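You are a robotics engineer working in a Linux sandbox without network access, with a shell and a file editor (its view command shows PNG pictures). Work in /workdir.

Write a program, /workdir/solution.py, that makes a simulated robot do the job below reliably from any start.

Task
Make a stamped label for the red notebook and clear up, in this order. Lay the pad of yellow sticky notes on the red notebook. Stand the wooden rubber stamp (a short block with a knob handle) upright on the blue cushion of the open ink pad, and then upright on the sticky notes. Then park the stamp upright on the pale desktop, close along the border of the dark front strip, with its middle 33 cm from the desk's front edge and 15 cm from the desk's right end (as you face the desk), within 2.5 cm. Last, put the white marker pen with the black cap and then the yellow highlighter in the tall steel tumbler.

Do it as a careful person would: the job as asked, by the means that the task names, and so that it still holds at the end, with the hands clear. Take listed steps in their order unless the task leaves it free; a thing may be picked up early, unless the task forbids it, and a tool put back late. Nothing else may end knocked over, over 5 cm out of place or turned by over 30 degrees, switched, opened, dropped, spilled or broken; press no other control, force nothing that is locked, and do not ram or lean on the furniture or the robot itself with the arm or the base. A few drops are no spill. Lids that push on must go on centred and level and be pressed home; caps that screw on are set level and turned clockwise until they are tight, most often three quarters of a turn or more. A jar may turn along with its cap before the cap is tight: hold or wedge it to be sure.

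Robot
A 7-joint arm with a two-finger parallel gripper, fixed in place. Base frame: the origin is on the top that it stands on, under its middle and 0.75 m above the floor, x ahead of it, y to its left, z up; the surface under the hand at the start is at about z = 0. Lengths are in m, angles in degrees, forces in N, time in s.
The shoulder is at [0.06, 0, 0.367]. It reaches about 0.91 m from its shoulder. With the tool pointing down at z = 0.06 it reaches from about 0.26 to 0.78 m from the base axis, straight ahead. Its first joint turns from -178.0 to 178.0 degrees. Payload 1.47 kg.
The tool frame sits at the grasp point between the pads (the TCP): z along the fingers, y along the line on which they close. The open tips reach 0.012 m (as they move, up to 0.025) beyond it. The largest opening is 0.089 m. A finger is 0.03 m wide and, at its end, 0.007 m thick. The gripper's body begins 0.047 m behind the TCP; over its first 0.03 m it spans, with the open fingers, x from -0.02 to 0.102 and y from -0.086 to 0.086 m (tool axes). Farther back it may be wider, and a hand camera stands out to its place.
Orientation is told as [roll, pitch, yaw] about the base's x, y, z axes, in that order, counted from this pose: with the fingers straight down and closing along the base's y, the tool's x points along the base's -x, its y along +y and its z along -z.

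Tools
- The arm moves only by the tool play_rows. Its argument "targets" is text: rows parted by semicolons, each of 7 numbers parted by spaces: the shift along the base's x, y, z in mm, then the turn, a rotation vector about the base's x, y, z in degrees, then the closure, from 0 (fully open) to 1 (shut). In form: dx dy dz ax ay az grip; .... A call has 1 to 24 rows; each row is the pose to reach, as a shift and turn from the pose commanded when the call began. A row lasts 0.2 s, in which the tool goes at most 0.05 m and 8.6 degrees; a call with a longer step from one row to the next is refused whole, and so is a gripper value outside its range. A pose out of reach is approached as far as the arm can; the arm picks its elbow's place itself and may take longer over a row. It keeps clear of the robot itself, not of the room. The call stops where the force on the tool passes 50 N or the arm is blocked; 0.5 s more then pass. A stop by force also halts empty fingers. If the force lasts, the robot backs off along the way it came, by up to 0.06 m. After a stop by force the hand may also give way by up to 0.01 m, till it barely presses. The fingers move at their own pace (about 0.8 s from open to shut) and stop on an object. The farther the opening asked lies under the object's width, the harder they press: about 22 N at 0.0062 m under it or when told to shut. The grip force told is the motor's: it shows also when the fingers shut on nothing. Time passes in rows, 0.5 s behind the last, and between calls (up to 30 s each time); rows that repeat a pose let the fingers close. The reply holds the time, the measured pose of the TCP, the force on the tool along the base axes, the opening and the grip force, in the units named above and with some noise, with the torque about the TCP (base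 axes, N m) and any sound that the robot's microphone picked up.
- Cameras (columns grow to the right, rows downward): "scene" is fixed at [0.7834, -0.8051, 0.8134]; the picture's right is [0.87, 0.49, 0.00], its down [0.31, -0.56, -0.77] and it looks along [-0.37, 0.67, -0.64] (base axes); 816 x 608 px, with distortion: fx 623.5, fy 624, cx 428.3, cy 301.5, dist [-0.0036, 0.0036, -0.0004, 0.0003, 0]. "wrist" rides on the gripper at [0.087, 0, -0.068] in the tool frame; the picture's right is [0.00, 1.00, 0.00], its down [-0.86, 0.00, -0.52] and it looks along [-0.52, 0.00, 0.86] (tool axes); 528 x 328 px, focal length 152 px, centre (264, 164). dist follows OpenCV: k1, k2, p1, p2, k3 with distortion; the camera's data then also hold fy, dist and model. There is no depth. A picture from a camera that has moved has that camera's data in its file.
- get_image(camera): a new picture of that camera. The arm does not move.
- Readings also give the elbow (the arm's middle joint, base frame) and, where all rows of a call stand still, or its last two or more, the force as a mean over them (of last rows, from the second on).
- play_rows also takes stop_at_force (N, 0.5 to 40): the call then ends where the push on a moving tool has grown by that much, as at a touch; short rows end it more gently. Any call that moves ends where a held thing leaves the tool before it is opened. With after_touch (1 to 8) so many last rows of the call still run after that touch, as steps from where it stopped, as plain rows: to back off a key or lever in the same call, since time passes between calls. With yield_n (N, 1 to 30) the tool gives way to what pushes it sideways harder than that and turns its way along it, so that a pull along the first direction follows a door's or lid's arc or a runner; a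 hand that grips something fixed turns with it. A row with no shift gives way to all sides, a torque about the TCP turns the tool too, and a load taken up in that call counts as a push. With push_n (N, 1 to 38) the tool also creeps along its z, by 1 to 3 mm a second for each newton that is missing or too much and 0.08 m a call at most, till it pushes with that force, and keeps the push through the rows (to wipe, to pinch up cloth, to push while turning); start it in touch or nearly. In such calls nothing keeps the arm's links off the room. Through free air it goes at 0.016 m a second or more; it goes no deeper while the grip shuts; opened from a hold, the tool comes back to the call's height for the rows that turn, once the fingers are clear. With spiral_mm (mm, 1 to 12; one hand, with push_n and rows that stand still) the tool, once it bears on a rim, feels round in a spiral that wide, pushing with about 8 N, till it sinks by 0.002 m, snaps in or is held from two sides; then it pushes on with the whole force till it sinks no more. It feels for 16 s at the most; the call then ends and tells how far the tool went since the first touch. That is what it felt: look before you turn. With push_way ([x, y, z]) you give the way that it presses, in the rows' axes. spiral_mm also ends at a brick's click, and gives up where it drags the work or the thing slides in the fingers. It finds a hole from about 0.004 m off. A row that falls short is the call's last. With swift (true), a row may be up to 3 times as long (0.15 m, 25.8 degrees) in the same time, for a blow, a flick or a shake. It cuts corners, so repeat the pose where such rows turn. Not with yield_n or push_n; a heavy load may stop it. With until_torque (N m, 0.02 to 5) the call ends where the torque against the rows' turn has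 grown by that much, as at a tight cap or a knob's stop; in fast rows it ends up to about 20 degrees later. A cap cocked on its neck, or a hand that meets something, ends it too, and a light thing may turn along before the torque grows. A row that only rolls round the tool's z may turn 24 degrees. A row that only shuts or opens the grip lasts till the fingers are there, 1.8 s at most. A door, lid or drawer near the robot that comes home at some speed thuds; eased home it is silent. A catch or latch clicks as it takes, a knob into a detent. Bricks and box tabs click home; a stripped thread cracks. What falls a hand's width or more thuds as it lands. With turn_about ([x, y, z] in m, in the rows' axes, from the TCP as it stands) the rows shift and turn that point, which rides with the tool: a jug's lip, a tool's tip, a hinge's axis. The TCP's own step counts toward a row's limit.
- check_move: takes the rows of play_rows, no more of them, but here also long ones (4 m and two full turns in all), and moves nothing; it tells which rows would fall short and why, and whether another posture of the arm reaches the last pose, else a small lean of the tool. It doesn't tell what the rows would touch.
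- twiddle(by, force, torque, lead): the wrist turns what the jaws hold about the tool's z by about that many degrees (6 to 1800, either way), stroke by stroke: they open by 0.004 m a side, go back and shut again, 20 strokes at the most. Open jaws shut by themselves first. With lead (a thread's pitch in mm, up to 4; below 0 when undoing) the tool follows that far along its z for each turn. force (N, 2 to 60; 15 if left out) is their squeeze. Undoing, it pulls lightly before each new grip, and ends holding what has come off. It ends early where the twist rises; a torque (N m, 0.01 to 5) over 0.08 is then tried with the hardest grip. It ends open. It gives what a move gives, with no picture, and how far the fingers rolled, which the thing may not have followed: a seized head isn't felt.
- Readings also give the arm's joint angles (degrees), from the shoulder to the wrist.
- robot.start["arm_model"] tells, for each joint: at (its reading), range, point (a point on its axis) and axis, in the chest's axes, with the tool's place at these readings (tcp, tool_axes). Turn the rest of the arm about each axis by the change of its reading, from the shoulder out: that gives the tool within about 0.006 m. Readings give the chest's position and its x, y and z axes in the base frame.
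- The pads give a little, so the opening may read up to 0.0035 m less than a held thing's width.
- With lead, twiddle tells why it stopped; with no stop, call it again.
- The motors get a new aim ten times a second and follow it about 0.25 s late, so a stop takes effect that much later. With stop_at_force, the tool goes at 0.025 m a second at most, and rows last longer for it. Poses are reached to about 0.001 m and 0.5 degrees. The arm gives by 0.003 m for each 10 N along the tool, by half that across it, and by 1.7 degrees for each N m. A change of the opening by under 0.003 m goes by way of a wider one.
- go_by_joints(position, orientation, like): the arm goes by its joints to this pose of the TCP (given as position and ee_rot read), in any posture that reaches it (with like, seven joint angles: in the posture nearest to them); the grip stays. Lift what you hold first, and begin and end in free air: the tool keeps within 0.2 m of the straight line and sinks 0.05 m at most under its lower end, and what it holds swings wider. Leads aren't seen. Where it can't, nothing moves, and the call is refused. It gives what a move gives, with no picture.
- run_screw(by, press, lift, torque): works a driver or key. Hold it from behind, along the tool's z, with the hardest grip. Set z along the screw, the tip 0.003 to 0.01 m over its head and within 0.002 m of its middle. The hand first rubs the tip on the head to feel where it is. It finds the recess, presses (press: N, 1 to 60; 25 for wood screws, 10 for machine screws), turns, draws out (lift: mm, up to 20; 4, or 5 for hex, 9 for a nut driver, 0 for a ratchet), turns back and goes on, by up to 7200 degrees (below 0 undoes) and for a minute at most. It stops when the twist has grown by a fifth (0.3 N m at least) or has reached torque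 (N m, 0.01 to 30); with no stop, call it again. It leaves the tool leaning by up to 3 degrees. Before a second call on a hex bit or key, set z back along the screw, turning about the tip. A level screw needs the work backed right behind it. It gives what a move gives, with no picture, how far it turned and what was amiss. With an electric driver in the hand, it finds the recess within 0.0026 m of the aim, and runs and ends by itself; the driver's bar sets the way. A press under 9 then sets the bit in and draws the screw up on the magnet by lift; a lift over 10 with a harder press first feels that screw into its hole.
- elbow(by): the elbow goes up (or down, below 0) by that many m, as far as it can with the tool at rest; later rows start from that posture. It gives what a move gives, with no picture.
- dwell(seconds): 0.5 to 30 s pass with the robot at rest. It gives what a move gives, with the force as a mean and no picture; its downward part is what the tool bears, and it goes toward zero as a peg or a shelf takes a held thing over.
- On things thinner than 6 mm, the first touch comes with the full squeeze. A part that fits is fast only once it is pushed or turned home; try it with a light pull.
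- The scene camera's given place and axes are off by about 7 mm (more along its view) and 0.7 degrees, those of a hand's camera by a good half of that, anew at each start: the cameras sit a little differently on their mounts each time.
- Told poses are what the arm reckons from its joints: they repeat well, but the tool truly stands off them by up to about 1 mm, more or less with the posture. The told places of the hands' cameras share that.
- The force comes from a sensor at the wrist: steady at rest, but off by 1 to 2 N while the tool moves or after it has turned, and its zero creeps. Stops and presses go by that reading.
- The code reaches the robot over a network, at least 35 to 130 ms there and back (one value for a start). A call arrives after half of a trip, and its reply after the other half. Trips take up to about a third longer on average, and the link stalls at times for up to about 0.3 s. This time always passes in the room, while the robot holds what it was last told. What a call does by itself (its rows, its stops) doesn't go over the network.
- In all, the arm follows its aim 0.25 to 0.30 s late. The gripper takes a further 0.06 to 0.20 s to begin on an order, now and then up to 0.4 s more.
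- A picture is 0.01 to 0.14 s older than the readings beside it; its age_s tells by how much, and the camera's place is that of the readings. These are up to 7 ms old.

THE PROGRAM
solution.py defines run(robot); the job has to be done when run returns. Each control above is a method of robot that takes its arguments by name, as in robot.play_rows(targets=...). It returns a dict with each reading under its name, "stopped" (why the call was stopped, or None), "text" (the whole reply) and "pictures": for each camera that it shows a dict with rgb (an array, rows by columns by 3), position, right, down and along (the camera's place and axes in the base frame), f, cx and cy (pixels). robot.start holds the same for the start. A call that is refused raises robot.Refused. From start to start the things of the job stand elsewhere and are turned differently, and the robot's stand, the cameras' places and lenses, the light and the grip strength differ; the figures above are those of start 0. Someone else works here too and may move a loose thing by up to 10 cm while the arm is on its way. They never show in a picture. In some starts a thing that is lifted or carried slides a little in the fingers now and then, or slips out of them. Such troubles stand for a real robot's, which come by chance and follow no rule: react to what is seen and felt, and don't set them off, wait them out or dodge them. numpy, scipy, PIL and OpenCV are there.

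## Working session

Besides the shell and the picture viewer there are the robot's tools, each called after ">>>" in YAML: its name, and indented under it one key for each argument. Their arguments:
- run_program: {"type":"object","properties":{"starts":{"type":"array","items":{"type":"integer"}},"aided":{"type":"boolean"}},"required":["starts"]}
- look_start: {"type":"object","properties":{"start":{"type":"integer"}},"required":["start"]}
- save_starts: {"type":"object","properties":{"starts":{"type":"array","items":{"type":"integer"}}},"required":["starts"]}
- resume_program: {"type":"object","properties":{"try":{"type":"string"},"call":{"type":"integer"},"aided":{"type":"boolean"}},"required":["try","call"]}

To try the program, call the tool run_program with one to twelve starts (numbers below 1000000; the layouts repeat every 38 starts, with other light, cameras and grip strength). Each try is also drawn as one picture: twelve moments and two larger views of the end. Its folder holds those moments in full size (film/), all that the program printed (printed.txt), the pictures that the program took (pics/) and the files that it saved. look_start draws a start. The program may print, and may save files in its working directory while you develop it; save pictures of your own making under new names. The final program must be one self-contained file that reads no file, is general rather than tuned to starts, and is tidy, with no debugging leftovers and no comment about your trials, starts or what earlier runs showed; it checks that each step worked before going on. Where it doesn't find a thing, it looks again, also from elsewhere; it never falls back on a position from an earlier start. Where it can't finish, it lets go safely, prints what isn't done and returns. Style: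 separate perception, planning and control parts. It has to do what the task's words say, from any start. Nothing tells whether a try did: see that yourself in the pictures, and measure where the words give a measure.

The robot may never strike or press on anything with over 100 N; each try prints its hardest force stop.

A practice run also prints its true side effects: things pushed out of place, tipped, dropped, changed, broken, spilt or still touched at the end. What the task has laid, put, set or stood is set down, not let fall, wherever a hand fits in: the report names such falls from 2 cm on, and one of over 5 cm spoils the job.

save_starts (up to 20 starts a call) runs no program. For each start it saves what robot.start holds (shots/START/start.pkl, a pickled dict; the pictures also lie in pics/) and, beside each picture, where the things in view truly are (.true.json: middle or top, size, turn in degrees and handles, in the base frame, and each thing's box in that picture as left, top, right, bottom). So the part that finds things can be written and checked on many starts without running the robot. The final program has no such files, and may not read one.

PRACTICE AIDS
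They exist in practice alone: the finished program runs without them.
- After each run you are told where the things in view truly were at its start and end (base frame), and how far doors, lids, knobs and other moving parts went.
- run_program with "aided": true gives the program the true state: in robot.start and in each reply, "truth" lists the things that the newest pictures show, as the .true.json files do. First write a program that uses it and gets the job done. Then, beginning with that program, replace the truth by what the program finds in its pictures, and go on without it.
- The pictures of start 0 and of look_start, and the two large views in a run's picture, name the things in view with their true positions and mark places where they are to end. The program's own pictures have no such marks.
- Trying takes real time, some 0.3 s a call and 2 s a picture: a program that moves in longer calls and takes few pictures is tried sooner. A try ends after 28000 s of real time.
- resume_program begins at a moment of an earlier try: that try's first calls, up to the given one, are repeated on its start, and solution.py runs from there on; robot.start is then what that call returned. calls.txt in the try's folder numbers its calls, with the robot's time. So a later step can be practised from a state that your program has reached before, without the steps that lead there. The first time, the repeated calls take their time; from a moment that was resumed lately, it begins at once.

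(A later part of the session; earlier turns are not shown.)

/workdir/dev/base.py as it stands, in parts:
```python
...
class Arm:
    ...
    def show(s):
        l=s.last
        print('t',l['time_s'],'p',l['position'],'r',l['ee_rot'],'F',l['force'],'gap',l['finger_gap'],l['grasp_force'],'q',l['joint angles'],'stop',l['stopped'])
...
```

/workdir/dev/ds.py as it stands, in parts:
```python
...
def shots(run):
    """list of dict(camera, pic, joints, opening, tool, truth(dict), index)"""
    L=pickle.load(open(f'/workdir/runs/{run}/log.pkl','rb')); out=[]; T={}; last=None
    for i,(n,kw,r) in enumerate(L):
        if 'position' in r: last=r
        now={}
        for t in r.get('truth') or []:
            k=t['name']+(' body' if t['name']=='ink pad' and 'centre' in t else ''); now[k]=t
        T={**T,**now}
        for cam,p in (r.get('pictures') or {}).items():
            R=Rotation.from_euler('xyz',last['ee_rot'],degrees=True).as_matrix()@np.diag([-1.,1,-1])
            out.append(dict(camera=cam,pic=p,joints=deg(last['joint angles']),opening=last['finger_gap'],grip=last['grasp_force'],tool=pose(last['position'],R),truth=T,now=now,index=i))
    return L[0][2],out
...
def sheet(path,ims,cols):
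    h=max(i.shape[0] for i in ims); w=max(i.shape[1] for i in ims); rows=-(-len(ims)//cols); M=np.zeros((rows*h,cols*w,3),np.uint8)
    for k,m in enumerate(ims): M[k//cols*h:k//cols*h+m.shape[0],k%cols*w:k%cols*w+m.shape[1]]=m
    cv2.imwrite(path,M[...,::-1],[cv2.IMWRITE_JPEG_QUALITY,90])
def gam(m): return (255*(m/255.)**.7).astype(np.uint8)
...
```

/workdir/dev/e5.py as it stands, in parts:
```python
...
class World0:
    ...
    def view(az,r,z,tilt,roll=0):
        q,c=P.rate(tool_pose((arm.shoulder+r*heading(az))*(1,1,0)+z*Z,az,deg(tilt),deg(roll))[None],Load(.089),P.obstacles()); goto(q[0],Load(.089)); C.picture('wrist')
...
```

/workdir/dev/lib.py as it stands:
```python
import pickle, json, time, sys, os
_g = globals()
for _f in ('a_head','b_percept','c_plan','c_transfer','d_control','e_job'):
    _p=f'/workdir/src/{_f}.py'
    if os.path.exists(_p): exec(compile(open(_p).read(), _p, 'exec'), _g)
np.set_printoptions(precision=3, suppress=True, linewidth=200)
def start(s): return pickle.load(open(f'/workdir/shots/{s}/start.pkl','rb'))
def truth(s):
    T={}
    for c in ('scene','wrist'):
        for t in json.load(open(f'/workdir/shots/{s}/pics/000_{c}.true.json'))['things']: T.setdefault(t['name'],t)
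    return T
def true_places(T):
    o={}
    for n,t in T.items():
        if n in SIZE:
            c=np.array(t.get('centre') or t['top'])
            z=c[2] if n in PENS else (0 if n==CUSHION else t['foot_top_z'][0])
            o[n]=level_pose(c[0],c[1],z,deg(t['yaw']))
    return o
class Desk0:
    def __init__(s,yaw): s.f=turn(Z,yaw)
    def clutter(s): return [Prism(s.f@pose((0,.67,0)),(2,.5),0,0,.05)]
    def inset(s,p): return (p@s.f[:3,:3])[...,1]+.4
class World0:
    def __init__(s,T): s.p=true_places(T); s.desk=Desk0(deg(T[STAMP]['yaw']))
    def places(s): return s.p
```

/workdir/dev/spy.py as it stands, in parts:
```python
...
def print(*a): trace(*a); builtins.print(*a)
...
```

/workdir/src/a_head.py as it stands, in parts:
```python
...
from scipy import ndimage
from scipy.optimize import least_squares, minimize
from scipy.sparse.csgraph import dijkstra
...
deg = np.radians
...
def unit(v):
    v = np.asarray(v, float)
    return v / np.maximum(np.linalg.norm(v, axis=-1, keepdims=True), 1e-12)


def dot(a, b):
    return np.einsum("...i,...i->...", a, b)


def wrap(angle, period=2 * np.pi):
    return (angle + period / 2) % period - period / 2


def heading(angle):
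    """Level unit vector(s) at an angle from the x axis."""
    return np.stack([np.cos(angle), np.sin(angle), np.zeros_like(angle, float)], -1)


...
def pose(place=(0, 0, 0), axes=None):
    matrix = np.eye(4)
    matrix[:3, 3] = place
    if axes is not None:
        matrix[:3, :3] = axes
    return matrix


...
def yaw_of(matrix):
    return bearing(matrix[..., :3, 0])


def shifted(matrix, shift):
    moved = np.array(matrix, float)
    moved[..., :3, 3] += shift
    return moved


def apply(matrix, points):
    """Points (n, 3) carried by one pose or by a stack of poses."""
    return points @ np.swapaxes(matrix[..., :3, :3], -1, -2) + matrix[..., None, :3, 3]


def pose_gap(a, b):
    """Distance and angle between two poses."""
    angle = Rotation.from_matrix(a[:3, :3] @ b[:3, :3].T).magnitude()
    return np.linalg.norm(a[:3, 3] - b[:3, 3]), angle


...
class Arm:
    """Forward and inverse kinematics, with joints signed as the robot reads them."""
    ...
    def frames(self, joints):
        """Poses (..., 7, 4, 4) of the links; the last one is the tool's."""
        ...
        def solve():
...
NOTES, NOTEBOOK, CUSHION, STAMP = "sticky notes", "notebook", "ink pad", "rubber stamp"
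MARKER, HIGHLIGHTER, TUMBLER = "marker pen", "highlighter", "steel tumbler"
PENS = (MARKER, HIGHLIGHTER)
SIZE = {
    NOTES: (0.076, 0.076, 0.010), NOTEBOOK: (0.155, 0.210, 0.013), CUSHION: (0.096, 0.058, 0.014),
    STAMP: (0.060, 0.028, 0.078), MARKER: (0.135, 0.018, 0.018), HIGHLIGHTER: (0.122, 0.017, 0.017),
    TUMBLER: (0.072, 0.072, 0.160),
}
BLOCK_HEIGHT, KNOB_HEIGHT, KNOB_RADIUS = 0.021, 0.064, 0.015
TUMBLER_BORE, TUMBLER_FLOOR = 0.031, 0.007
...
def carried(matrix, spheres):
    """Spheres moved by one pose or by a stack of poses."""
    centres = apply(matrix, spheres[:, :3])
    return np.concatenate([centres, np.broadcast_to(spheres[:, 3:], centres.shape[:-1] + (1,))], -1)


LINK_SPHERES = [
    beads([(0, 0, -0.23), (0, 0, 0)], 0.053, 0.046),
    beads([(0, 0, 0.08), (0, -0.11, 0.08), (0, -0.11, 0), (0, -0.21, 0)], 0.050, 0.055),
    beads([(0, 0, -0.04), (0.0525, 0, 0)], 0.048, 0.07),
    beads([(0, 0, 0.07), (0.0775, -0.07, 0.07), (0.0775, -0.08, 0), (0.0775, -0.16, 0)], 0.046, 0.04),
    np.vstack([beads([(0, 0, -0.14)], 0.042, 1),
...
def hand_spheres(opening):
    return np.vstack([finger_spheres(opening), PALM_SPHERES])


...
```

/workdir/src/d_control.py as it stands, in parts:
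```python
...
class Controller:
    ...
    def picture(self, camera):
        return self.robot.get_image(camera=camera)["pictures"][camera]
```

View /workdir/dev/v.jpg

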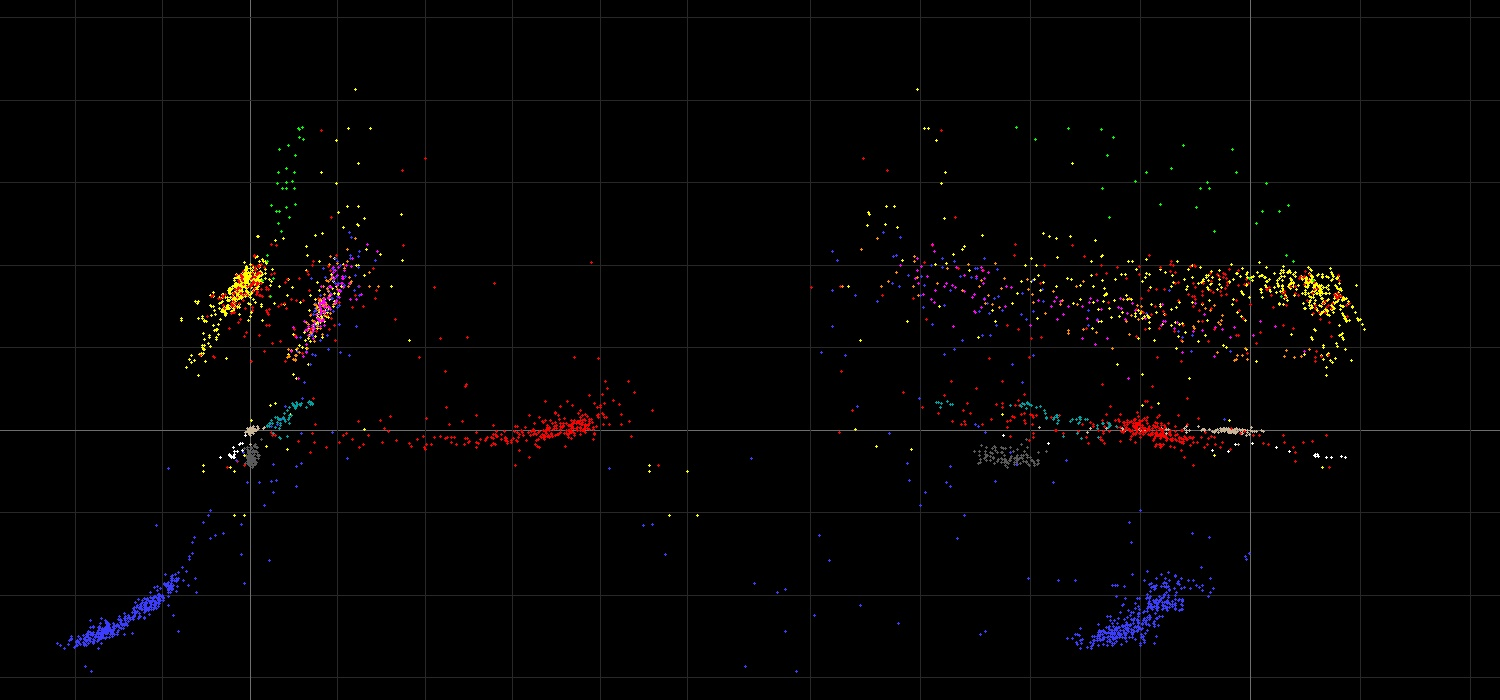

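```bash
cd /workdir && sed -i 's/^from scipy.optimize import least_squares, minimize$/from scipy.spatial import ConvexHull/' src/a_head.py && cat > src/b_percept.py <<'EOF'


# =============================================================================
# Perception
# =============================================================================

RED, BLUE, YELLOW, WOOD, DARK, LIGHT, EDGE = range(7)
CUE_CHANNEL = np.array([0, 1, 2, 3, 4, 4, 4])
CUE_SIGN = np.array([1, 1, 1, 1, -1, 1, 1], np.float32)
CUE_FLOOR = np.array([0.3, 0.3, 0.3, 0.3, 0.1, 0.1, 0.1], np.float32)
CUE_FULL = np.array([0.45, 0.45, 0.45, 0.45, 0.22, 0.1, 0.1], np.float32)


def cue_maps(rgb):
    """Per pixel: how red, blue, yellow and wood-coloured it is, and how bright (desktop = 1)."""
    logs = np.log(cv2.GaussianBlur(rgb, (0, 0), 0.7) + 0.06)
    r, y = logs[..., 0] - logs[..., 1], logs[..., 1] - logs[..., 2]
    orange = r - 0.45 * y
    colours = [(r - 1.2 * np.maximum(y, 0) - 0.1) / 0.35, (-y - 0.5 * r - 0.18) / 0.35,
               np.min([(y - 0.07) / 0.24, (-orange - 0.05) / 0.12, (r + 0.35) / 0.15], 0),
               np.min([(y - 0.07) / 0.16, (orange + 0.14) / 0.1, (0.27 - orange) / 0.1], 0)]
    return np.stack([*np.clip(colours, 0, 1), cv2.GaussianBlur(rgb.mean(-1), (0, 0), 0.5)])


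def contrast(inner, outer, cues):
    """The step from inside to outside in the direction that a cue expects, and its strength (-1 to 1)."""
    step = np.where(cues == EDGE, np.abs(inner - outer), CUE_SIGN[cues] * (inner - outer))
    return step, np.clip(step / (inner + outer + CUE_FLOOR[cues]) / CUE_FULL[cues], -1, 1)


class Solid:
    """A convex part of a thing, with the cue that tells it from what is around it."""

    def __init__(self, cue, corners):
        self.cue, self.corners = cue, np.asarray(corners, float)
        self.planes = np.unique(ConvexHull(self.corners).equations.round(6), axis=0)

    @np.errstate(divide="ignore", invalid="ignore")
    def entry(self, eye, points, grown):
        """Where sight lines enter it, as a part of the way to their points; inf if they don't."""
        rates = (points - eye) @ self.planes[:, :3].T
        parts = (grown - self.planes[:, 3] - self.planes[:, :3] @ eye) / rates
        enter, leave = np.where(rates < 0, parts, 0).max(1), np.where(rates > 0, parts, np.inf).min(1)
        return np.where(enter < leave, enter, np.inf)

    def silhouette(self, eye):
        """Starts and ends of the edges that bound it as seen from an eye, clockwise."""
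        rays = self.corners - eye
        along = unit(unit(rays).mean(0))
        right = unit(np.cross(along, (0.36, 0.48, 0.8)))
        flat = rays @ np.stack([right, np.cross(along, right)], 1) / (rays @ along)[:, None]
        order = cv2.convexHull(flat.astype(np.float32), returnPoints=False)[:, 0]
        return self.corners[order], self.corners[np.roll(order, -1)]


def slab(cue, xs, ys, zs):
    return Solid(cue, list(itertools.product(xs, ys, zs)))


def turned(cue, profile, lying=False):
    """Solid of revolution from (height, radius) pairs, about z or, lying, about x."""
    corners = np.vstack([radius * heading(deg(np.arange(0, 360, 18))) + height * Z for height, radius in profile])
    return Solid(cue, np.roll(corners, 1, 1) if lying else corners)


PARTS = {
    NOTES: [slab(YELLOW, (-0.038, 0.038), (-0.038, 0.038), (0, 0.010))],
    NOTEBOOK: [slab(RED, (-0.074, 0.074), (-0.105, 0.105), (0.011, 0.013))],
    CUSHION: [slab(BLUE, (-0.048, 0.048), (-0.029, 0.029), (0.013, 0.014)),
              slab(DARK, (-0.053, 0.053), (-0.034, 0.106), (0, 0.009))],
    STAMP: [slab(WOOD, (-0.030, 0.030), (-0.014, 0.014), (0.004, BLOCK_HEIGHT)),
            turned(WOOD, [(BLOCK_HEIGHT, 0.008), (0.05, 0.008)]),
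            turned(WOOD, [(0.046, 0.008), (0.056, 0.0135), (KNOB_HEIGHT, KNOB_RADIUS), (0.073, 0.0125), (0.078, 0.007)])],
    MARKER: [turned(DARK, [(0.0205, 0.009), (0.0675, 0.0085)], True),
             turned(LIGHT, [(-0.06, 0.0085), (0.0205, 0.0085)], True),
             turned(DARK, [(-0.0675, 0.0075), (-0.06, 0.008)], True)],
    HIGHLIGHTER: [turned(YELLOW, [(-0.059, 0.008), (0.061, 0.0085)], True)],
    TUMBLER: [turned(EDGE, [(0, 0.032), (0.01, 0.036), (0.159, 0.036)]),
              turned(DARK, [(0.159, TUMBLER_BORE), (0.16, TUMBLER_BORE)])],
}
STAND_PLATE = slab(EDGE, (-0.135, 0.135), (-0.13, 0.225), (0.07, 0.10))


@dataclass
class Outline:
    """Points on a thing's outline in its own frame, with outward normals, tangents and cues."""
    points: np.ndarray
    normals: np.ndarray
    tangents: np.ndarray
    cues: np.ndarray

    def __getitem__(self, chosen):
        return Outline(self.points[chosen], self.normals[chosen], self.tangents[chosen], self.cues[chosen])


def outline(name, place, eye, count=80):
    """About count points on the outlines of a thing's parts; short sides get more than their share."""
    eye = (eye - place[:3, 3]) @ place[:3, :3]
    edges = [part.silhouette(eye) for part in PARTS[name]]
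    starts, ends = (np.vstack([edge[k] for edge in edges]) for k in (0, 1))
    owners = np.repeat(np.arange(len(edges)), [len(edge[0]) for edge in edges])
    spans = np.cross(unit(ends - eye), unit(starts - eye))
    lengths, normals = np.linalg.norm(spans, axis=1), unit(spans)
    shares = lengths / np.sqrt((normals @ normals.T > 0.8) @ lengths + 1e-9)
    along = np.interp((np.arange(count) + 0.5) / count, np.append(0, np.cumsum(shares)) / shares.sum(),
                      np.arange(len(shares) + 1))
    edge = along.astype(int)
    points = starts[edge] + (0.06 + 0.88 * (along - edge))[:, None] * (ends - starts)[edge]
    cues = np.array([part.cue for part in PARTS[name]])[owners[edge]]
    shown = np.ones(count, bool)
    for k, part in enumerate(PARTS[name] if len(edges) > 1 else ()):
        entry = part.entry(eye, points, -0.0004)
        shown &= (owners[edge] == k) | (entry > np.where(cues == part.cue, 9, 1))
    return Outline(points, normals[edge], unit(ends - starts)[edge], cues)[shown]


class View:
    """A picture as cue maps, with its camera's pose and the bodies that may hide things."""

    def __init__(self, picture, spheres):
        self.focal = np.array([picture["f"], picture.get("fy", picture["f"])], np.float32)
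        self.centre = np.array([picture["cx"], picture["cy"]], np.float32)
        self.rgb = picture["rgb"].astype(np.float32)
        if picture.get("dist") is not None:
            matrix = np.array([[self.focal[0], 0, self.centre[0]], [0, self.focal[1], self.centre[1]], [0, 0, 1]])
            self.rgb = cv2.undistort(self.rgb, matrix, np.array(picture["dist"], float))
        axes = np.column_stack([picture["right"], picture["down"], picture["along"]])
        self.told = self.camera = pose(picture["position"], Rotation.from_matrix(axes).as_matrix())
        self.spheres = spheres[np.linalg.norm(spheres[:, :3] - self.eye, axis=1) > spheres[:, 3] + 0.03]
        self.maps = None

    @property
    def eye(self):
        return self.camera[:3, 3]

    def pixels(self, points):
        """Where points in the camera's frame show."""
        return points[..., :2] / np.maximum(points[..., 2:], 1e-4) * self.focal + self.centre

    def project(self, points):
        return self.pixels((points - self.eye) @ self.camera[:3, :3])

    def sample(self, pixels, channels):
        """Values at pixels (m, n, 2), each of the n columns from its own channel."""
        height, width = self.maps.shape[1:]
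        columns = np.clip(pixels[..., 0], 0, width - 1).astype(np.float32)
        rows = (np.clip(pixels[..., 1], 0, height - 1) + channels * height).astype(np.float32)
        return cv2.remap(self.maps.reshape(-1, width), columns, rows, cv2.INTER_LINEAR)

    def shows(self, points, others=()):
        """Which points (n, 3) are in the picture and not behind the robot or other things."""
        pixels = self.project(points)
        shown = ((pixels > 2) & (pixels < np.array(self.rgb.shape[1::-1]) - 3)).all(1)
        rays, centres = points - self.eye, self.spheres[:, :3] - self.eye
        lengths = np.linalg.norm(rays, axis=1)[:, None]
        along = rays @ centres.T / lengths
        nearest = np.clip(along, 0, lengths + 0.003)
        misses = dot(centres, centres) - 2 * nearest * along + nearest ** 2
        shown &= (misses > (self.spheres[:, 3] + 0.002 + 1.5 * nearest / self.focal[0]) ** 2).all(1)
        shown &= STAND_PLATE.entry(self.eye, points, 0.003) > 1
        for name, place in others:
            inverse = np.linalg.inv(place)
            eye, local = apply(inverse, self.eye[None])[0], apply(inverse, points)
            for part in PARTS[name]:
                shown &= part.entry(eye, local, 0.002) > 1 - 0.008 / lengths[:, 0]
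        return shown

    def colours(self, points):
        """Log colours at points (m, n, 3); nan where they are hidden."""
        pixels = self.project(points).astype(np.float32)
        colours = np.log(cv2.remap(self.rgb, pixels[..., 0], pixels[..., 1], cv2.INTER_LINEAR) + 6)
        colours[~np.array([self.shows(row) for row in points])] = np.nan
        return colours


def nudged(place, change, pivot):
    """A pose after a small shift and a turn about a pivot, both in the parent's axes."""
    spin = cv2.Rodrigues(np.asarray(change[3:], float))[0]
    return pose(pivot + change[:3] + spin @ (place[:3, 3] - pivot), spin @ place[:3, :3])


@dataclass
class Sighting:
    """A thing's outline matched to the edges in one picture."""
    name: str
    view: View
    place: np.ndarray
    points: np.ndarray
    directions: np.ndarray
    edges: np.ndarray
    weights: np.ndarray
    quality: float
    share: float

    def misses(self, place):
        """How far the edges lie outside the outline of a pose, in pixels."""
        return self.edges - dot(self.view.project(apply(place, self.points)), self.directions)

    def slopes(self, place, axes, pivot):
        """Change of the outline's pixels per shift along some axes and turn about them at a pivot."""
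        points, camera = apply(place, self.points), self.view.camera
        local = (points - camera[:3, 3]) @ camera[:3, :3]
        across = self.directions * self.view.focal / local[:, 2:]
        pull = np.column_stack([across, -dot(across, local[:, :2]) / local[:, 2]]) @ camera[:3, :3].T
        return np.hstack([pull @ axes, np.cross(points - pivot, pull) @ axes])


def match_edges(view, name, place, reach, others):
    """Looks for an edge within reach (m) of each visible point of a thing's outline."""
    whole = outline(name, place, view.eye)
    line = whole[view.shows(apply(place, whole.points), others)]
    if len(line.points) < 12:
        return None
    pixels = view.project(apply(place, line.points))
    tangents = unit(view.project(apply(place, line.points + 1e-4 * line.tangents)) - pixels)
    directions = np.column_stack([tangents[:, 1], -tangents[:, 0]])
    widths = np.maximum(np.abs(dot(view.project(apply(place, line.points + reach * line.normals)) - pixels, directions)), 1.5)
    offsets = np.arange(-np.ceil(min(1.5 * widths.max(), 25)) - 2, np.ceil(min(1.5 * widths.max(), 25)) + 2.1, 0.5)
    profile = np.mean([view.sample(pixels + offsets[:, None, None] * directions + side * tangents, CUE_CHANNEL[line.cues])
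                       for side in (-1, 0, 1)], 0)
    steps, strengths = contrast(profile[:-6], profile[6:], line.cues)
    peaks = (steps[1:-1] >= steps[:-2]) & (steps[1:-1] >= steps[2:])
    offsets = offsets[4:-4]
    merits = peaks * np.clip(strengths[1:-1], 0, 1) * np.exp(-0.5 * (offsets[:, None] / widths) ** 2)
    best, each = (merits * (1 + 0.2 * steps[1:-1] / (np.abs(steps).max(0) + 1e-6))).argmax(0), np.arange(len(pixels))
    before, peak, after = (steps[best + k, each] for k in range(3))
    found = offsets[best] + 0.25 * np.clip((after - before) / (2 * peak - before - after + 1e-6), -1, 1)
    weights = merits[best, each]
    return Sighting(name, view, place, line.points, directions, dot(pixels, directions) + found, weights,
                    weights.mean(), len(pixels) / len(whole.points))


def fit(view, name, place, freedom, others):
    """Draws a thing's pose to the edges near its outline, within the given freedom."""
    axes, pivot, spread = freedom.axes, freedom.pivot(place), np.append(freedom.spread, 0.5)
    change, start = np.zeros(7), place
    for reach in (0.006, 0.004, 0.003, 0.002):
        sighting = match_edges(view, name, place, reach, others)
        if sighting is None:
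            return None
        scale = max(1.0, 0.7 * reach * view.focal[0] / np.linalg.norm(place[:3, 3] - view.eye))
        for _ in range(3):
            misses = sighting.misses(place) - change[6]
            slopes = np.column_stack([sighting.slopes(place, axes, pivot), np.ones(len(misses))])
            weights = 0.4 * sighting.weights / (1 + (misses / scale) ** 2) / scale ** 2
            change += np.linalg.solve(slopes.T * weights @ slopes + np.diag(spread ** -2.0),
                                      slopes.T @ (weights * misses) - change / spread ** 2)
            place = nudged(start, np.append(axes @ change[:3], axes @ change[3:6]), pivot)
    return match_edges(view, name, place, 0.002, others)


def sweep(view, name, rests, shifts, others, count=4):
    """The poses, of some rests each moved by some shifts, whose outlines suit a picture best."""
    middle = np.mean(apply(rests[0], PARTS[name][0].corners), 0)
    centres = np.array([apply(rest, PARTS[name][0].corners).mean(0) for rest in rests])
    useful = view.shows(middle + shifts) | view.shows(middle + shifts + 0.03 * X) | view.shows(middle + shifts + 0.03 * Y)
    if PARTS[name][0].cue < DARK:
        around = (centres.mean(0) + 0.25 * SIZE[name][0] * np.vstack([np.zeros(3), heading(deg(np.arange(0, 360, 45)))]))
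        useful &= view.sample(view.project(shifts[:, None] + around), PARTS[name][0].cue).max(1) > 0.4
    shifts, found = shifts[useful], []
    groups = np.unique(np.round(unit(middle + shifts - view.eye) / 0.4), axis=0, return_inverse=True)[1]
    for group in np.unique(groups):
        spots = shifts[groups == group]
        moves = (spots @ view.camera[:3, :3]).astype(np.float32)[:, None]
        for rest in rests:
            line = outline(name, shifted(rest, spots.mean(0)), view.eye, 36)
            inner, outer = (
                view.sample(view.pixels(moves + apply(np.linalg.inv(view.camera) @ rest, line.points + side * line.normals)
                                        .astype(np.float32)), CUE_CHANNEL[line.cues]) for side in (-0.005, 0.005))
            scores = contrast(inner, outer, line.cues)[1].mean(1)
            found += [(scores[k], shifted(rest, spots[k])) for k in np.argsort(-scores)[:1]]
    chosen = []
    for score, place in sorted(found, key=lambda pair: -pair[0]):
        gaps = [pose_gap(place, other) for other in chosen]
        if score > 0.2 and len(chosen) < count and all(shift > 0.015 or angle > deg(25) for shift, angle in gaps):
            chosen.append(place)
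    return chosen


@dataclass
class Freedom:
    """How far a thing's pose may be off along and about some axes, and about which point it turns."""
    spread: np.ndarray
    axes: np.ndarray
    hinge: np.ndarray = None

    def pivot(self, place):
        return place[:3, 3] if self.hinge is None else self.hinge


STANDING = np.array([0.03, 0.03, 0.0003, 0.003, 0.003, 0.4])
FALLEN = np.array([0.03, 0.03, 0.008, 0.1, 0.1, 0.4])
SLIDING = np.array([0.008, 0.001, 0.008, 0.02, 0.25, 0.02])
EOF
cat > dev/t9.py <<'EOF'
from ds import *
def mkview(S,s,arm,ref):
    fr=arm.frames(s['joints']); sp=np.vstack([carried(fr[k],b) for k,b in enumerate(LINK_SPHERES)]+[carried(s['tool'],hand_spheres(s['opening']))])
    v=View(s['pic'],sp); v.maps=cue_maps(v.rgb/ref); return v
def draw(v,name,place,sg,rad,size=300):
    c=v.project(apply(place,np.array([[0,0,SIZE[name][2]/2 if name not in PENS else 0]])))[0]; d=np.linalg.norm(place[:3,3]-v.eye); r=rad*v.focal[0]/d; k=size/2/r
    A=np.array([[k,0,size/2-k*c[0]],[0,k,size/2-k*c[1]]]); m=gam(cv2.warpAffine(v.rgb.clip(0,255).astype(np.uint8),A,(size,size),flags=cv2.INTER_CUBIC))
    def pt(u): return tuple(np.round(A@np.append(u,1)).astype(int).tolist())
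    o=outline(name,place,v.eye,160); P=apply(place,o.points)
    for u,ok in zip(v.project(P),v.shows(P)): cv2.circle(m,pt(u),1,(0,255,255) if ok else (255,0,255),-1)
    if sg:
        u=v.project(apply(sg.place,sg.points))+sg.misses(sg.place)[:,None]*sg.directions
        for x,w in zip(u,sg.weights): cv2.circle(m,pt(x),2,(int(255*(1-w)),int(255*w),0),1)
        cv2.putText(m,'q%.2f s%.2f'%(sg.quality,sg.share),(3,14),0,.5,(255,255,255),1)
    return m
if __name__=='__main__':
    S,sh=shots('009_start0'); arm=Arm(S); ref=np.exp(np.array([.25+.087,.087,-.173])+4.66-.087).astype(np.float32)-6; print(ref)
    ims=[]
    for name,ks,rad in ((NOTES,(6,7,11),.08),(NOTEBOOK,(3,11),.16),(CUSHION,(14,15),.13),(STAMP,(6,13,14,27,31),.07),(MARKER,(27,28),.1),(HIGHLIGHTER,(1,46),.09),(TUMBLER,(2,3,14,42),.14)):
        for k in ks:
            s=sh[k]; v=mkview(S,s,arm,ref); p=true_places(s['truth'])[name]
            sg=fit(v,name,p,Freedom(STANDING,np.eye(3)),[])
            print(name,k,s['camera'],None if sg is None else ((sg.place-p)[:3,3]*1000,np.degrees(wrap(yaw_of(sg.place)-yaw_of(p))).round(1),round(sg.quality,2),np.average(sg.misses(sg.place),weights=sg.weights).round(2)))
            ims.append(draw(v,name,sg.place if sg else p,sg,rad))
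    sheet('v.jpg',ims,5)
EOF
cd dev && python t9.py
```

```text
[129.639  99.636  75.451]
sticky notes 6 wrist (array([-0.292,  1.563,  0.013]), np.float64(0.4), np.float64(0.9), np.float64(0.25))
sticky notes 7 wrist (array([-0.141,  1.467, -0.136]), np.float64(0.4), np.float64(0.89), np.float64(-1.13))
sticky notes 11 wrist (array([-0.618,  0.033, -0.081]), np.float64(-0.1), np.float64(0.61), np.float64(-1.58))
notebook 3 wrist (array([-0.791,  1.662,  0.037]), np.float64(0.6), np.float64(0.6), np.float64(1.46))
notebook 11 wrist (array([-1.262,  4.176, -0.036]), np.float64(0.7), np.float64(0.94), np.float64(0.19))
ink pad 14 wrist (array([-1.246, -3.778, -0.094]), np.float64(1.0), np.float64(0.92), np.float64(-0.02))
ink pad 15 wrist (array([-0.623, -3.145, -0.045]), np.float64(0.7), np.float64(0.86), np.float64(0.22))
rubber stamp 6 wrist (array([-3.719, -5.692,  0.021]), np.float64(0.4), np.float64(0.91), np.float64(0.27))
rubber stamp 13 wrist (array([-2.572,  1.132,  0.019]), np.float64(-2.1), np.float64(0.62), np.float64(1.13))
rubber stamp 14 wrist (array([ 0.071,  2.435, -0.004]), np.float64(-3.2), np.float64(0.85), np.float64(0.17))
rubber stamp 27 wrist (array([-0.973, -0.207, -0.008]), np.float64(0.3), np.float64(0.94), np.float64(-0.31))
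rubber stamp 31 wrist (array([ 1.183,  1.6  , -0.   ]), np.float64(2.5), np.float64(0.73), np.float64(0.53))
marker pen 27 wrist (array([ 1.214, -5.16 , -0.03 ]), np.float64(-0.9), np.float64(0.9), np.float64(-0.42))
marker pen 28 wrist (array([-0.778,  5.099,  0.001]), np.float64(-2.4), np.float64(0.9), np.float64(-0.05))
highlighter 1 wrist (array([1.595, 0.133, 0.001]), np.float64(0.2), np.float64(0.78), np.float64(0.59))
highlighter 46 wrist (array([0.363, 8.536, 0.   ]), np.float64(-2.8), np.float64(0.04), np.float64(0.08))
steel tumbler 2 wrist (array([-0.894,  0.023, -0.003]), np.float64(-2.2), np.float64(0.61), np.float64(0.2))
steel tumbler 3 wrist (array([-2.376, -7.532, -0.015]), np.float64(6.4), np.float64(0.81), np.float64(-0.13))
steel tumbler 14 wrist (array([ 1.165, -2.491, -0.002]), np.float64(-6.9), np.float64(0.88), np.float64(0.09))
steel tumbler 42 wrist (array([-1.146,  1.763,  0.027]), np.float64(1.4), np.float64(0.61), np.float64(0.42))
```

```bash
cd /workdir && wc -l src/*.py dev/*.py && cat src/a_head.py
```

```text
   327 src/a_head.py
   293 src/b_percept.py
   222 src/c_plan.py
   186 src/c_transfer.py
   103 src/d_control.py
   183 src/e_job.py
    36 dev/base.py
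    15 dev/cam0.py
    29 dev/ds.py
    26 dev/e1.py
    45 dev/e2.py
    51 dev/e3.py
    39 dev/e4.py
    43 dev/e5.py
    23 dev/kin0.py
     6 dev/lg.py
    27 dev/lib.py
    16 dev/mont.py
    23 dev/p1.py
    40 dev/spy.py
    27 dev/stub.py
    11 dev/t1.py
    20 dev/t2.py
    22 dev/t3.py
    22 dev/t4.py
    14 dev/t5.py
    18 dev/t6.py
     9 dev/t7.py
    42 dev/t8.py
    25 dev/t9.py
    10 dev/tab.py
    13 dev/tab2.py
  1966 total
"""Stamp a label for the red notebook and clear up the desk.

The file has five parts: geometry (poses and the arm's kinematics), perception
(pictures to poses of things), planning (grasps, postures and paths), control
(calls to the robot) and the job itself. Lengths are in metres and angles in
radians, except where the robot's interface asks for other units.
"""
import itertools
from dataclasses import dataclass

import cv2
import numpy as np
from scipy import ndimage
from scipy.spatial import ConvexHull
from scipy.sparse.csgraph import dijkstra
from scipy.spatial.transform import Rotation

deg = np.radians
X, Y, Z = np.eye(3)


class Trouble(Exception):
    """A step didn't work; the caller may look again and retry."""


# =============================================================================
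# Geometry
# =============================================================================

def unit(v):
    v = np.asarray(v, float)
    return v / np.maximum(np.linalg.norm(v, axis=-1, keepdims=True), 1e-12)


def dot(a, b):
    return np.einsum("...i,...i->...", a, b)


def wrap(angle, period=2 * np.pi):
    return (angle + period / 2) % period - period / 2


def heading(angle):
    """Level unit vector(s) at an angle from the x axis."""
    return np.stack([np.cos(angle), np.sin(angle), np.zeros_like(angle, float)], -1)


def bearing(v):
    return np.arctan2(v[..., 1], v[..., 0])


def pose(place=(0, 0, 0), axes=None):
    matrix = np.eye(4)
    matrix[:3, 3] = place
    if axes is not None:
        matrix[:3, :3] = axes
    return matrix


def turn(axis, angle):
    """Pose that turns about an axis through the origin."""
    return pose(axes=Rotation.from_rotvec(np.asarray(axis, float) * angle).as_matrix())


def level_pose(x, y, z, yaw):
    return pose((x, y, z)) @ turn(Z, yaw)


def yaw_of(matrix):
    return bearing(matrix[..., :3, 0])


def shifted(matrix, shift):
    moved = np.array(matrix, float)
    moved[..., :3, 3] += shift
    return moved


def apply(matrix, points):
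    """Points (n, 3) carried by one pose or by a stack of poses."""
    return points @ np.swapaxes(matrix[..., :3, :3], -1, -2) + matrix[..., None, :3, 3]


def pose_gap(a, b):
    """Distance and angle between two poses."""
    angle = Rotation.from_matrix(a[:3, :3] @ b[:3, :3].T).magnitude()
    return np.linalg.norm(a[:3, 3] - b[:3, 3]), angle


def tool_pose(place, azimuth, tilt=0.0, roll=0.0):
    """Tool pointing down, tilted towards an azimuth with the camera on top, then rolled."""
    down = pose(axes=np.diag([1.0, -1.0, -1.0]))
    return pose(place) @ turn(Z, azimuth) @ turn(Y, -tilt) @ down @ turn(Z, roll)


class Arm:
    """Forward and inverse kinematics, with joints signed as the robot reads them."""

    UPPER, UPPER_OFFSET = 0.293, 0.0525
    FORE, FORE_OFFSET = 0.3425, 0.0775
    HAND, HAND_OFFSET = 0.247, 0.076
    LEAST_BEND = deg(4)
    WRIST_ANGLES = deg(np.arange(0, 360, 2.0))

    def __init__(self, start):
        model = start["arm_model"]
        self.shoulder = np.add(start["chest position"], model["point"][0])
        self.limits = deg(model["range"])
        self.links = [
            pose(offset) @ turn(X, deg(twist)) for offset, twist in (
                (self.shoulder, 0), ((0, 0, 0), -90), ((0, -self.UPPER, 0), 90),
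                ((self.UPPER_OFFSET, 0, 0), 90), ((self.FORE_OFFSET, -self.FORE, 0), 90),
                ((0, 0, 0), 90), ((self.HAND_OFFSET, self.HAND, 0), -90))]

    def frames(self, joints):
        """Poses (..., 7, 4, 4) of the links; the last one is the tool's."""
        angles = np.array(joints, float)
        angles[..., 3] = np.pi - angles[..., 3]
        spins = np.zeros(angles.shape + (4, 4))
        spins[..., 0, 0] = spins[..., 1, 1] = np.cos(angles)
        spins[..., 1, 0] = np.sin(angles)
        spins[..., 0, 1] = -spins[..., 1, 0]
        spins[..., 2, 2] = spins[..., 3, 3] = 1
        frames, frame = [], np.eye(4)
        for k, link in enumerate(self.links):
            frame = frame @ link @ spins[..., k, :, :]
            frames.append(frame)
        return np.stack(frames, -3)

    def tool(self, joints):
        return self.frames(joints)[..., 6, :, :]

    def outward(self, place):
        """Azimuth of a place as seen from the shoulder."""
        return bearing(np.asarray(place) - self.shoulder)

    def _triangle(self, wrist):
        """Line from shoulder to wrist, its normals, and the two links' angles to it."""
        upper = np.hypot(self.UPPER, self.UPPER_OFFSET)
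        fore = np.hypot(self.FORE, self.FORE_OFFSET)
        span = np.linalg.norm(wrist - self.shoulder, axis=-1)
        line = (wrist - self.shoulder) / span[..., None]
        up = unit(Z - line * line[..., 2:])
        at_shoulder = np.arccos((upper ** 2 + span ** 2 - fore ** 2) / (2 * upper * span))
        at_wrist = np.arccos((fore ** 2 + span ** 2 - upper ** 2) / (2 * fore * span))
        at_wrist[at_shoulder + at_wrist < self.LEAST_BEND] = np.nan
        return (line, up, np.cross(line, up),
                at_shoulder + np.arctan2(self.UPPER_OFFSET, self.UPPER),
                at_wrist + np.arctan2(self.FORE_OFFSET, self.FORE))

    @np.errstate(invalid="ignore")
    def postures(self, tools, swivels=None):
        """Joint angles (n, m, 7) and elbow swivels (n, m) for n tool poses; nan where none.

        The last joint's angle is swept. With swivels, only the postures nearest
        to these elbow angles are kept, for either way round of the wrist.
        """
        x, y, z, place = (tools[:, None, :3, k] for k in range(4))
        last = np.broadcast_to(np.tile(self.WRIST_ANGLES, 2), (len(tools), 2 * len(self.WRIST_ANGLES)))
        side = np.broadcast_to(np.repeat([1.0, -1.0], len(self.WRIST_ANGLES)), last.shape)

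        def solve():
            offset = np.cos(last)[..., None] * x - np.sin(last)[..., None] * y
            axis6 = np.cross(offset, z)
            triangle = self._triangle(place - self.HAND * z - self.HAND_OFFSET * offset)
            line, up, across, _, fore_angle = triangle
            a, b = dot(up, axis6), dot(across, axis6)
            spread = np.arccos(dot(line, axis6) / np.tan(fore_angle) / np.hypot(a, b))
            return axis6, triangle, wrap(np.arctan2(b, a) + side * spread)

        axis6, (line, up, across, upper_angle, fore_angle), swivel = solve()
        if swivels is not None:
            wanted = np.tile(swivels, 2)[:, None]
            ways = np.repeat([1.0, -1.0], len(swivels))[:, None]

            def nearest(miss):
                return np.argmin(np.nan_to_num(miss, nan=9), -1)[..., None]

            miss = np.where(side[:, None] == ways, abs(swivel[:, None] - wanted), np.nan)
            finer = last[0][nearest(miss)] + deg(np.linspace(-1, 1, 9))
            last, side = finer.reshape(len(tools), -1), np.repeat(ways, 9)
            miss = abs(solve()[2].reshape(finer.shape) - wanted)
            last, side = np.take_along_axis(finer, nearest(miss), -1)[..., 0], ways[:, 0]
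            axis6, (line, up, across, upper_angle, fore_angle), swivel = solve()

        bulge = np.cos(swivel)[..., None] * up + np.sin(swivel)[..., None] * across
        axis3 = np.cos(upper_angle)[..., None] * line + np.sin(upper_angle)[..., None] * bulge
        axis5 = np.cos(fore_angle)[..., None] * line - np.sin(fore_angle)[..., None] * bulge
        axis4 = np.cross(bulge, line)
        axis2 = unit(np.cross(Z, axis3))
        axis2 = np.where(dot(axis2, axis4)[..., None] < 0, -axis2, axis2)

        def between(a, b, axis):
            return np.arctan2(dot(np.cross(a, b), axis), dot(a, b))

        joints = np.stack([
            between(Y, axis2, Z), between(Z, axis3, axis2), between(axis2, axis4, axis3),
            upper_angle + fore_angle, between(axis4, axis6, axis5), between(axis5, z, axis6),
            wrap(last)], -1)
        joints[~(self.leeway(joints) > 0)] = np.nan
        return joints, swivel

    def leeway(self, joints):
        """Smallest angle that is left to any joint's end."""
        return np.minimum(joints - self.limits[:, 0], self.limits[:, 1] - joints).min(-1)

    def bend(self, joints):
        """How far the elbow is from being stretched."""
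        return (joints[..., 3] - np.arctan2(self.UPPER_OFFSET, self.UPPER)
                - np.arctan2(self.FORE_OFFSET, self.FORE))

    def nearest(self, tool, joints):
        """The posture for a tool pose that is nearest to the given joint angles, or None."""
        options = self.postures(tool[None])[0][0]
        effort = np.linalg.norm(options - joints, axis=1)
        return None if np.isnan(effort).all() else options[np.nanargmin(effort)]


# Shapes. A thing's frame has its origin in the middle of its foot, x along its
# length and z up; a pen's origin is its middle, with x towards the cap.

NOTES, NOTEBOOK, CUSHION, STAMP = "sticky notes", "notebook", "ink pad", "rubber stamp"
MARKER, HIGHLIGHTER, TUMBLER = "marker pen", "highlighter", "steel tumbler"
PENS = (MARKER, HIGHLIGHTER)
SIZE = {
    NOTES: (0.076, 0.076, 0.010), NOTEBOOK: (0.155, 0.210, 0.013), CUSHION: (0.096, 0.058, 0.014),
    STAMP: (0.060, 0.028, 0.078), MARKER: (0.135, 0.018, 0.018), HIGHLIGHTER: (0.122, 0.017, 0.017),
    TUMBLER: (0.072, 0.072, 0.160),
}
BLOCK_HEIGHT, KNOB_HEIGHT, KNOB_RADIUS = 0.021, 0.064, 0.015
TUMBLER_BORE, TUMBLER_FLOOR = 0.031, 0.007
FULL_OPENING, FINGER_HALF_WIDTH = 0.089, 0.015
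WRIST_CAMERA = np.array([0.087, 0, -0.068])


def beads(path, radius, spacing):
    """Spheres (x, y, z, radius) strung along a polyline."""
    path = np.asarray(path, float)
    centres = [path[:1]]
    for a, b in zip(path, path[1:]):
        centres.append(np.linspace(a, b, int(np.ceil(np.linalg.norm(b - a) / spacing)) + 1)[1:])
    centres = np.vstack(centres)
    return np.column_stack([centres, np.full(len(centres), radius)])


def carried(matrix, spheres):
    """Spheres moved by one pose or by a stack of poses."""
    centres = apply(matrix, spheres[:, :3])
    return np.concatenate([centres, np.broadcast_to(spheres[:, 3:], centres.shape[:-1] + (1,))], -1)


LINK_SPHERES = [
    beads([(0, 0, -0.23), (0, 0, 0)], 0.053, 0.046),
    beads([(0, 0, 0.08), (0, -0.11, 0.08), (0, -0.11, 0), (0, -0.21, 0)], 0.050, 0.055),
    beads([(0, 0, -0.04), (0.0525, 0, 0)], 0.048, 0.07),
    beads([(0, 0, 0.07), (0.0775, -0.07, 0.07), (0.0775, -0.08, 0), (0.0775, -0.16, 0)], 0.046, 0.04),
    np.vstack([beads([(0, 0, -0.14)], 0.042, 1),
               beads([(0, 0.03, -0.1), (0, 0.06, -0.07), (0, 0.06, 0)], 0.033, 0.035)]),
    beads([(0, 0, 0.03), (0, 0, -0.01), (0.076, -0.005, 0), (0.076, 0.085, 0)], 0.043, 0.04),
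]


def fingertip(opening):
    """How far the fingers' ends reach beyond the TCP; they ride on swinging links."""
    return np.sqrt(0.055 ** 2 - (opening / 2 - 0.009) ** 2) - 0.030


def finger_spheres(opening):
    tip, face = fingertip(opening), opening / 2
    finger = [(x, face + 0.0035, tip - back, 0.0035)
              for x in (-0.0115, 0, 0.0115) for back in (0.0035, 0.011)]
    finger += [(x, face + 0.007, tip - back, 0.007) for x in (-0.008, 0.008) for back in (0.021, 0.032)]
    finger += [(0, face + 0.011, tip - 0.046, 0.014), (0, face + 0.02, tip - 0.059, 0.013),
               (0, face + 0.029, tip - 0.074, 0.013)]
    return np.vstack([finger, np.multiply(finger, (1, -1, 1, 1))])


PALM_SPHERES = np.array(
    [(x, y, -0.055, 0.009) for x in (-0.013, 0.013) for y in np.linspace(-0.045, 0.045, 7)]
    + [(0, y, z, r) for z, r in ((-0.082, 0.031), (-0.12, 0.04)) for y in (-0.022, 0.022)]
    + [(0.087, 0, -0.072, 0.023), (0.06, 0, -0.097, 0.014), (-0.038, 0, -0.105, 0.028),
       (0, -0.042, -0.162, 0.017)])


def hand_spheres(opening):
    return np.vstack([finger_spheres(opening), PALM_SPHERES])


def thing_spheres(name):
    """Spheres that fill a thing which can be carried."""
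    length, width, height = SIZE[name]
    if name in PENS:
        end = (length - width) / 2
        return beads([(-end, 0, 0), (end, 0, 0)], width / 2, 0.015)
    radius = min(height, BLOCK_HEIGHT) / 2
    spheres = [(x * (length / 2 - radius / 2), y * (width / 2 - radius / 2), radius, radius)
               for x in (-1, 0, 1) for y in (-1, 1)]
    if name == STAMP:
        spheres += [(0, 0, 0.04, 0.011), (0, 0, KNOB_HEIGHT, KNOB_RADIUS)]
    return np.array(spheres)


@dataclass
class Prism:
    """Upright obstacle: a rectangle grown by a radius, between two heights, maybe bored out."""
    frame: np.ndarray
    half: tuple
    radius: float
    bottom: float
    top: float
    bore: float = 0.0

    def distance(self, points):
        offset = points[..., :2] - self.frame[:2, 3]
        local = np.abs(offset @ heading(yaw_of(self.frame) + np.array([0, np.pi / 2]))[:, :2].T) - self.half
        outside = np.maximum(local, 0)
        across = np.hypot(outside[..., 0], outside[..., 1]) + np.minimum(np.maximum(local[..., 0], local[..., 1]), 0)
        across = np.maximum(across - self.radius, self.bore - across) if self.bore else across - self.radius
        along = np.maximum(self.bottom - points[..., 2], points[..., 2] - self.top)
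        return np.hypot(np.maximum(across, 0), np.maximum(along, 0)) + np.minimum(np.maximum(across, along), 0)


STAND = [
    Prism(pose((0, 0.0475, 0)), (0.135, 0.1775), 0.0, 0.07, 0.10),
    Prism(pose(), (0, 0), 0.11, 0.0, 0.07),
    Prism(pose((-0.10, 0.175, 0)), (0, 0), 0.035, 0.10, 2.0),
]
```

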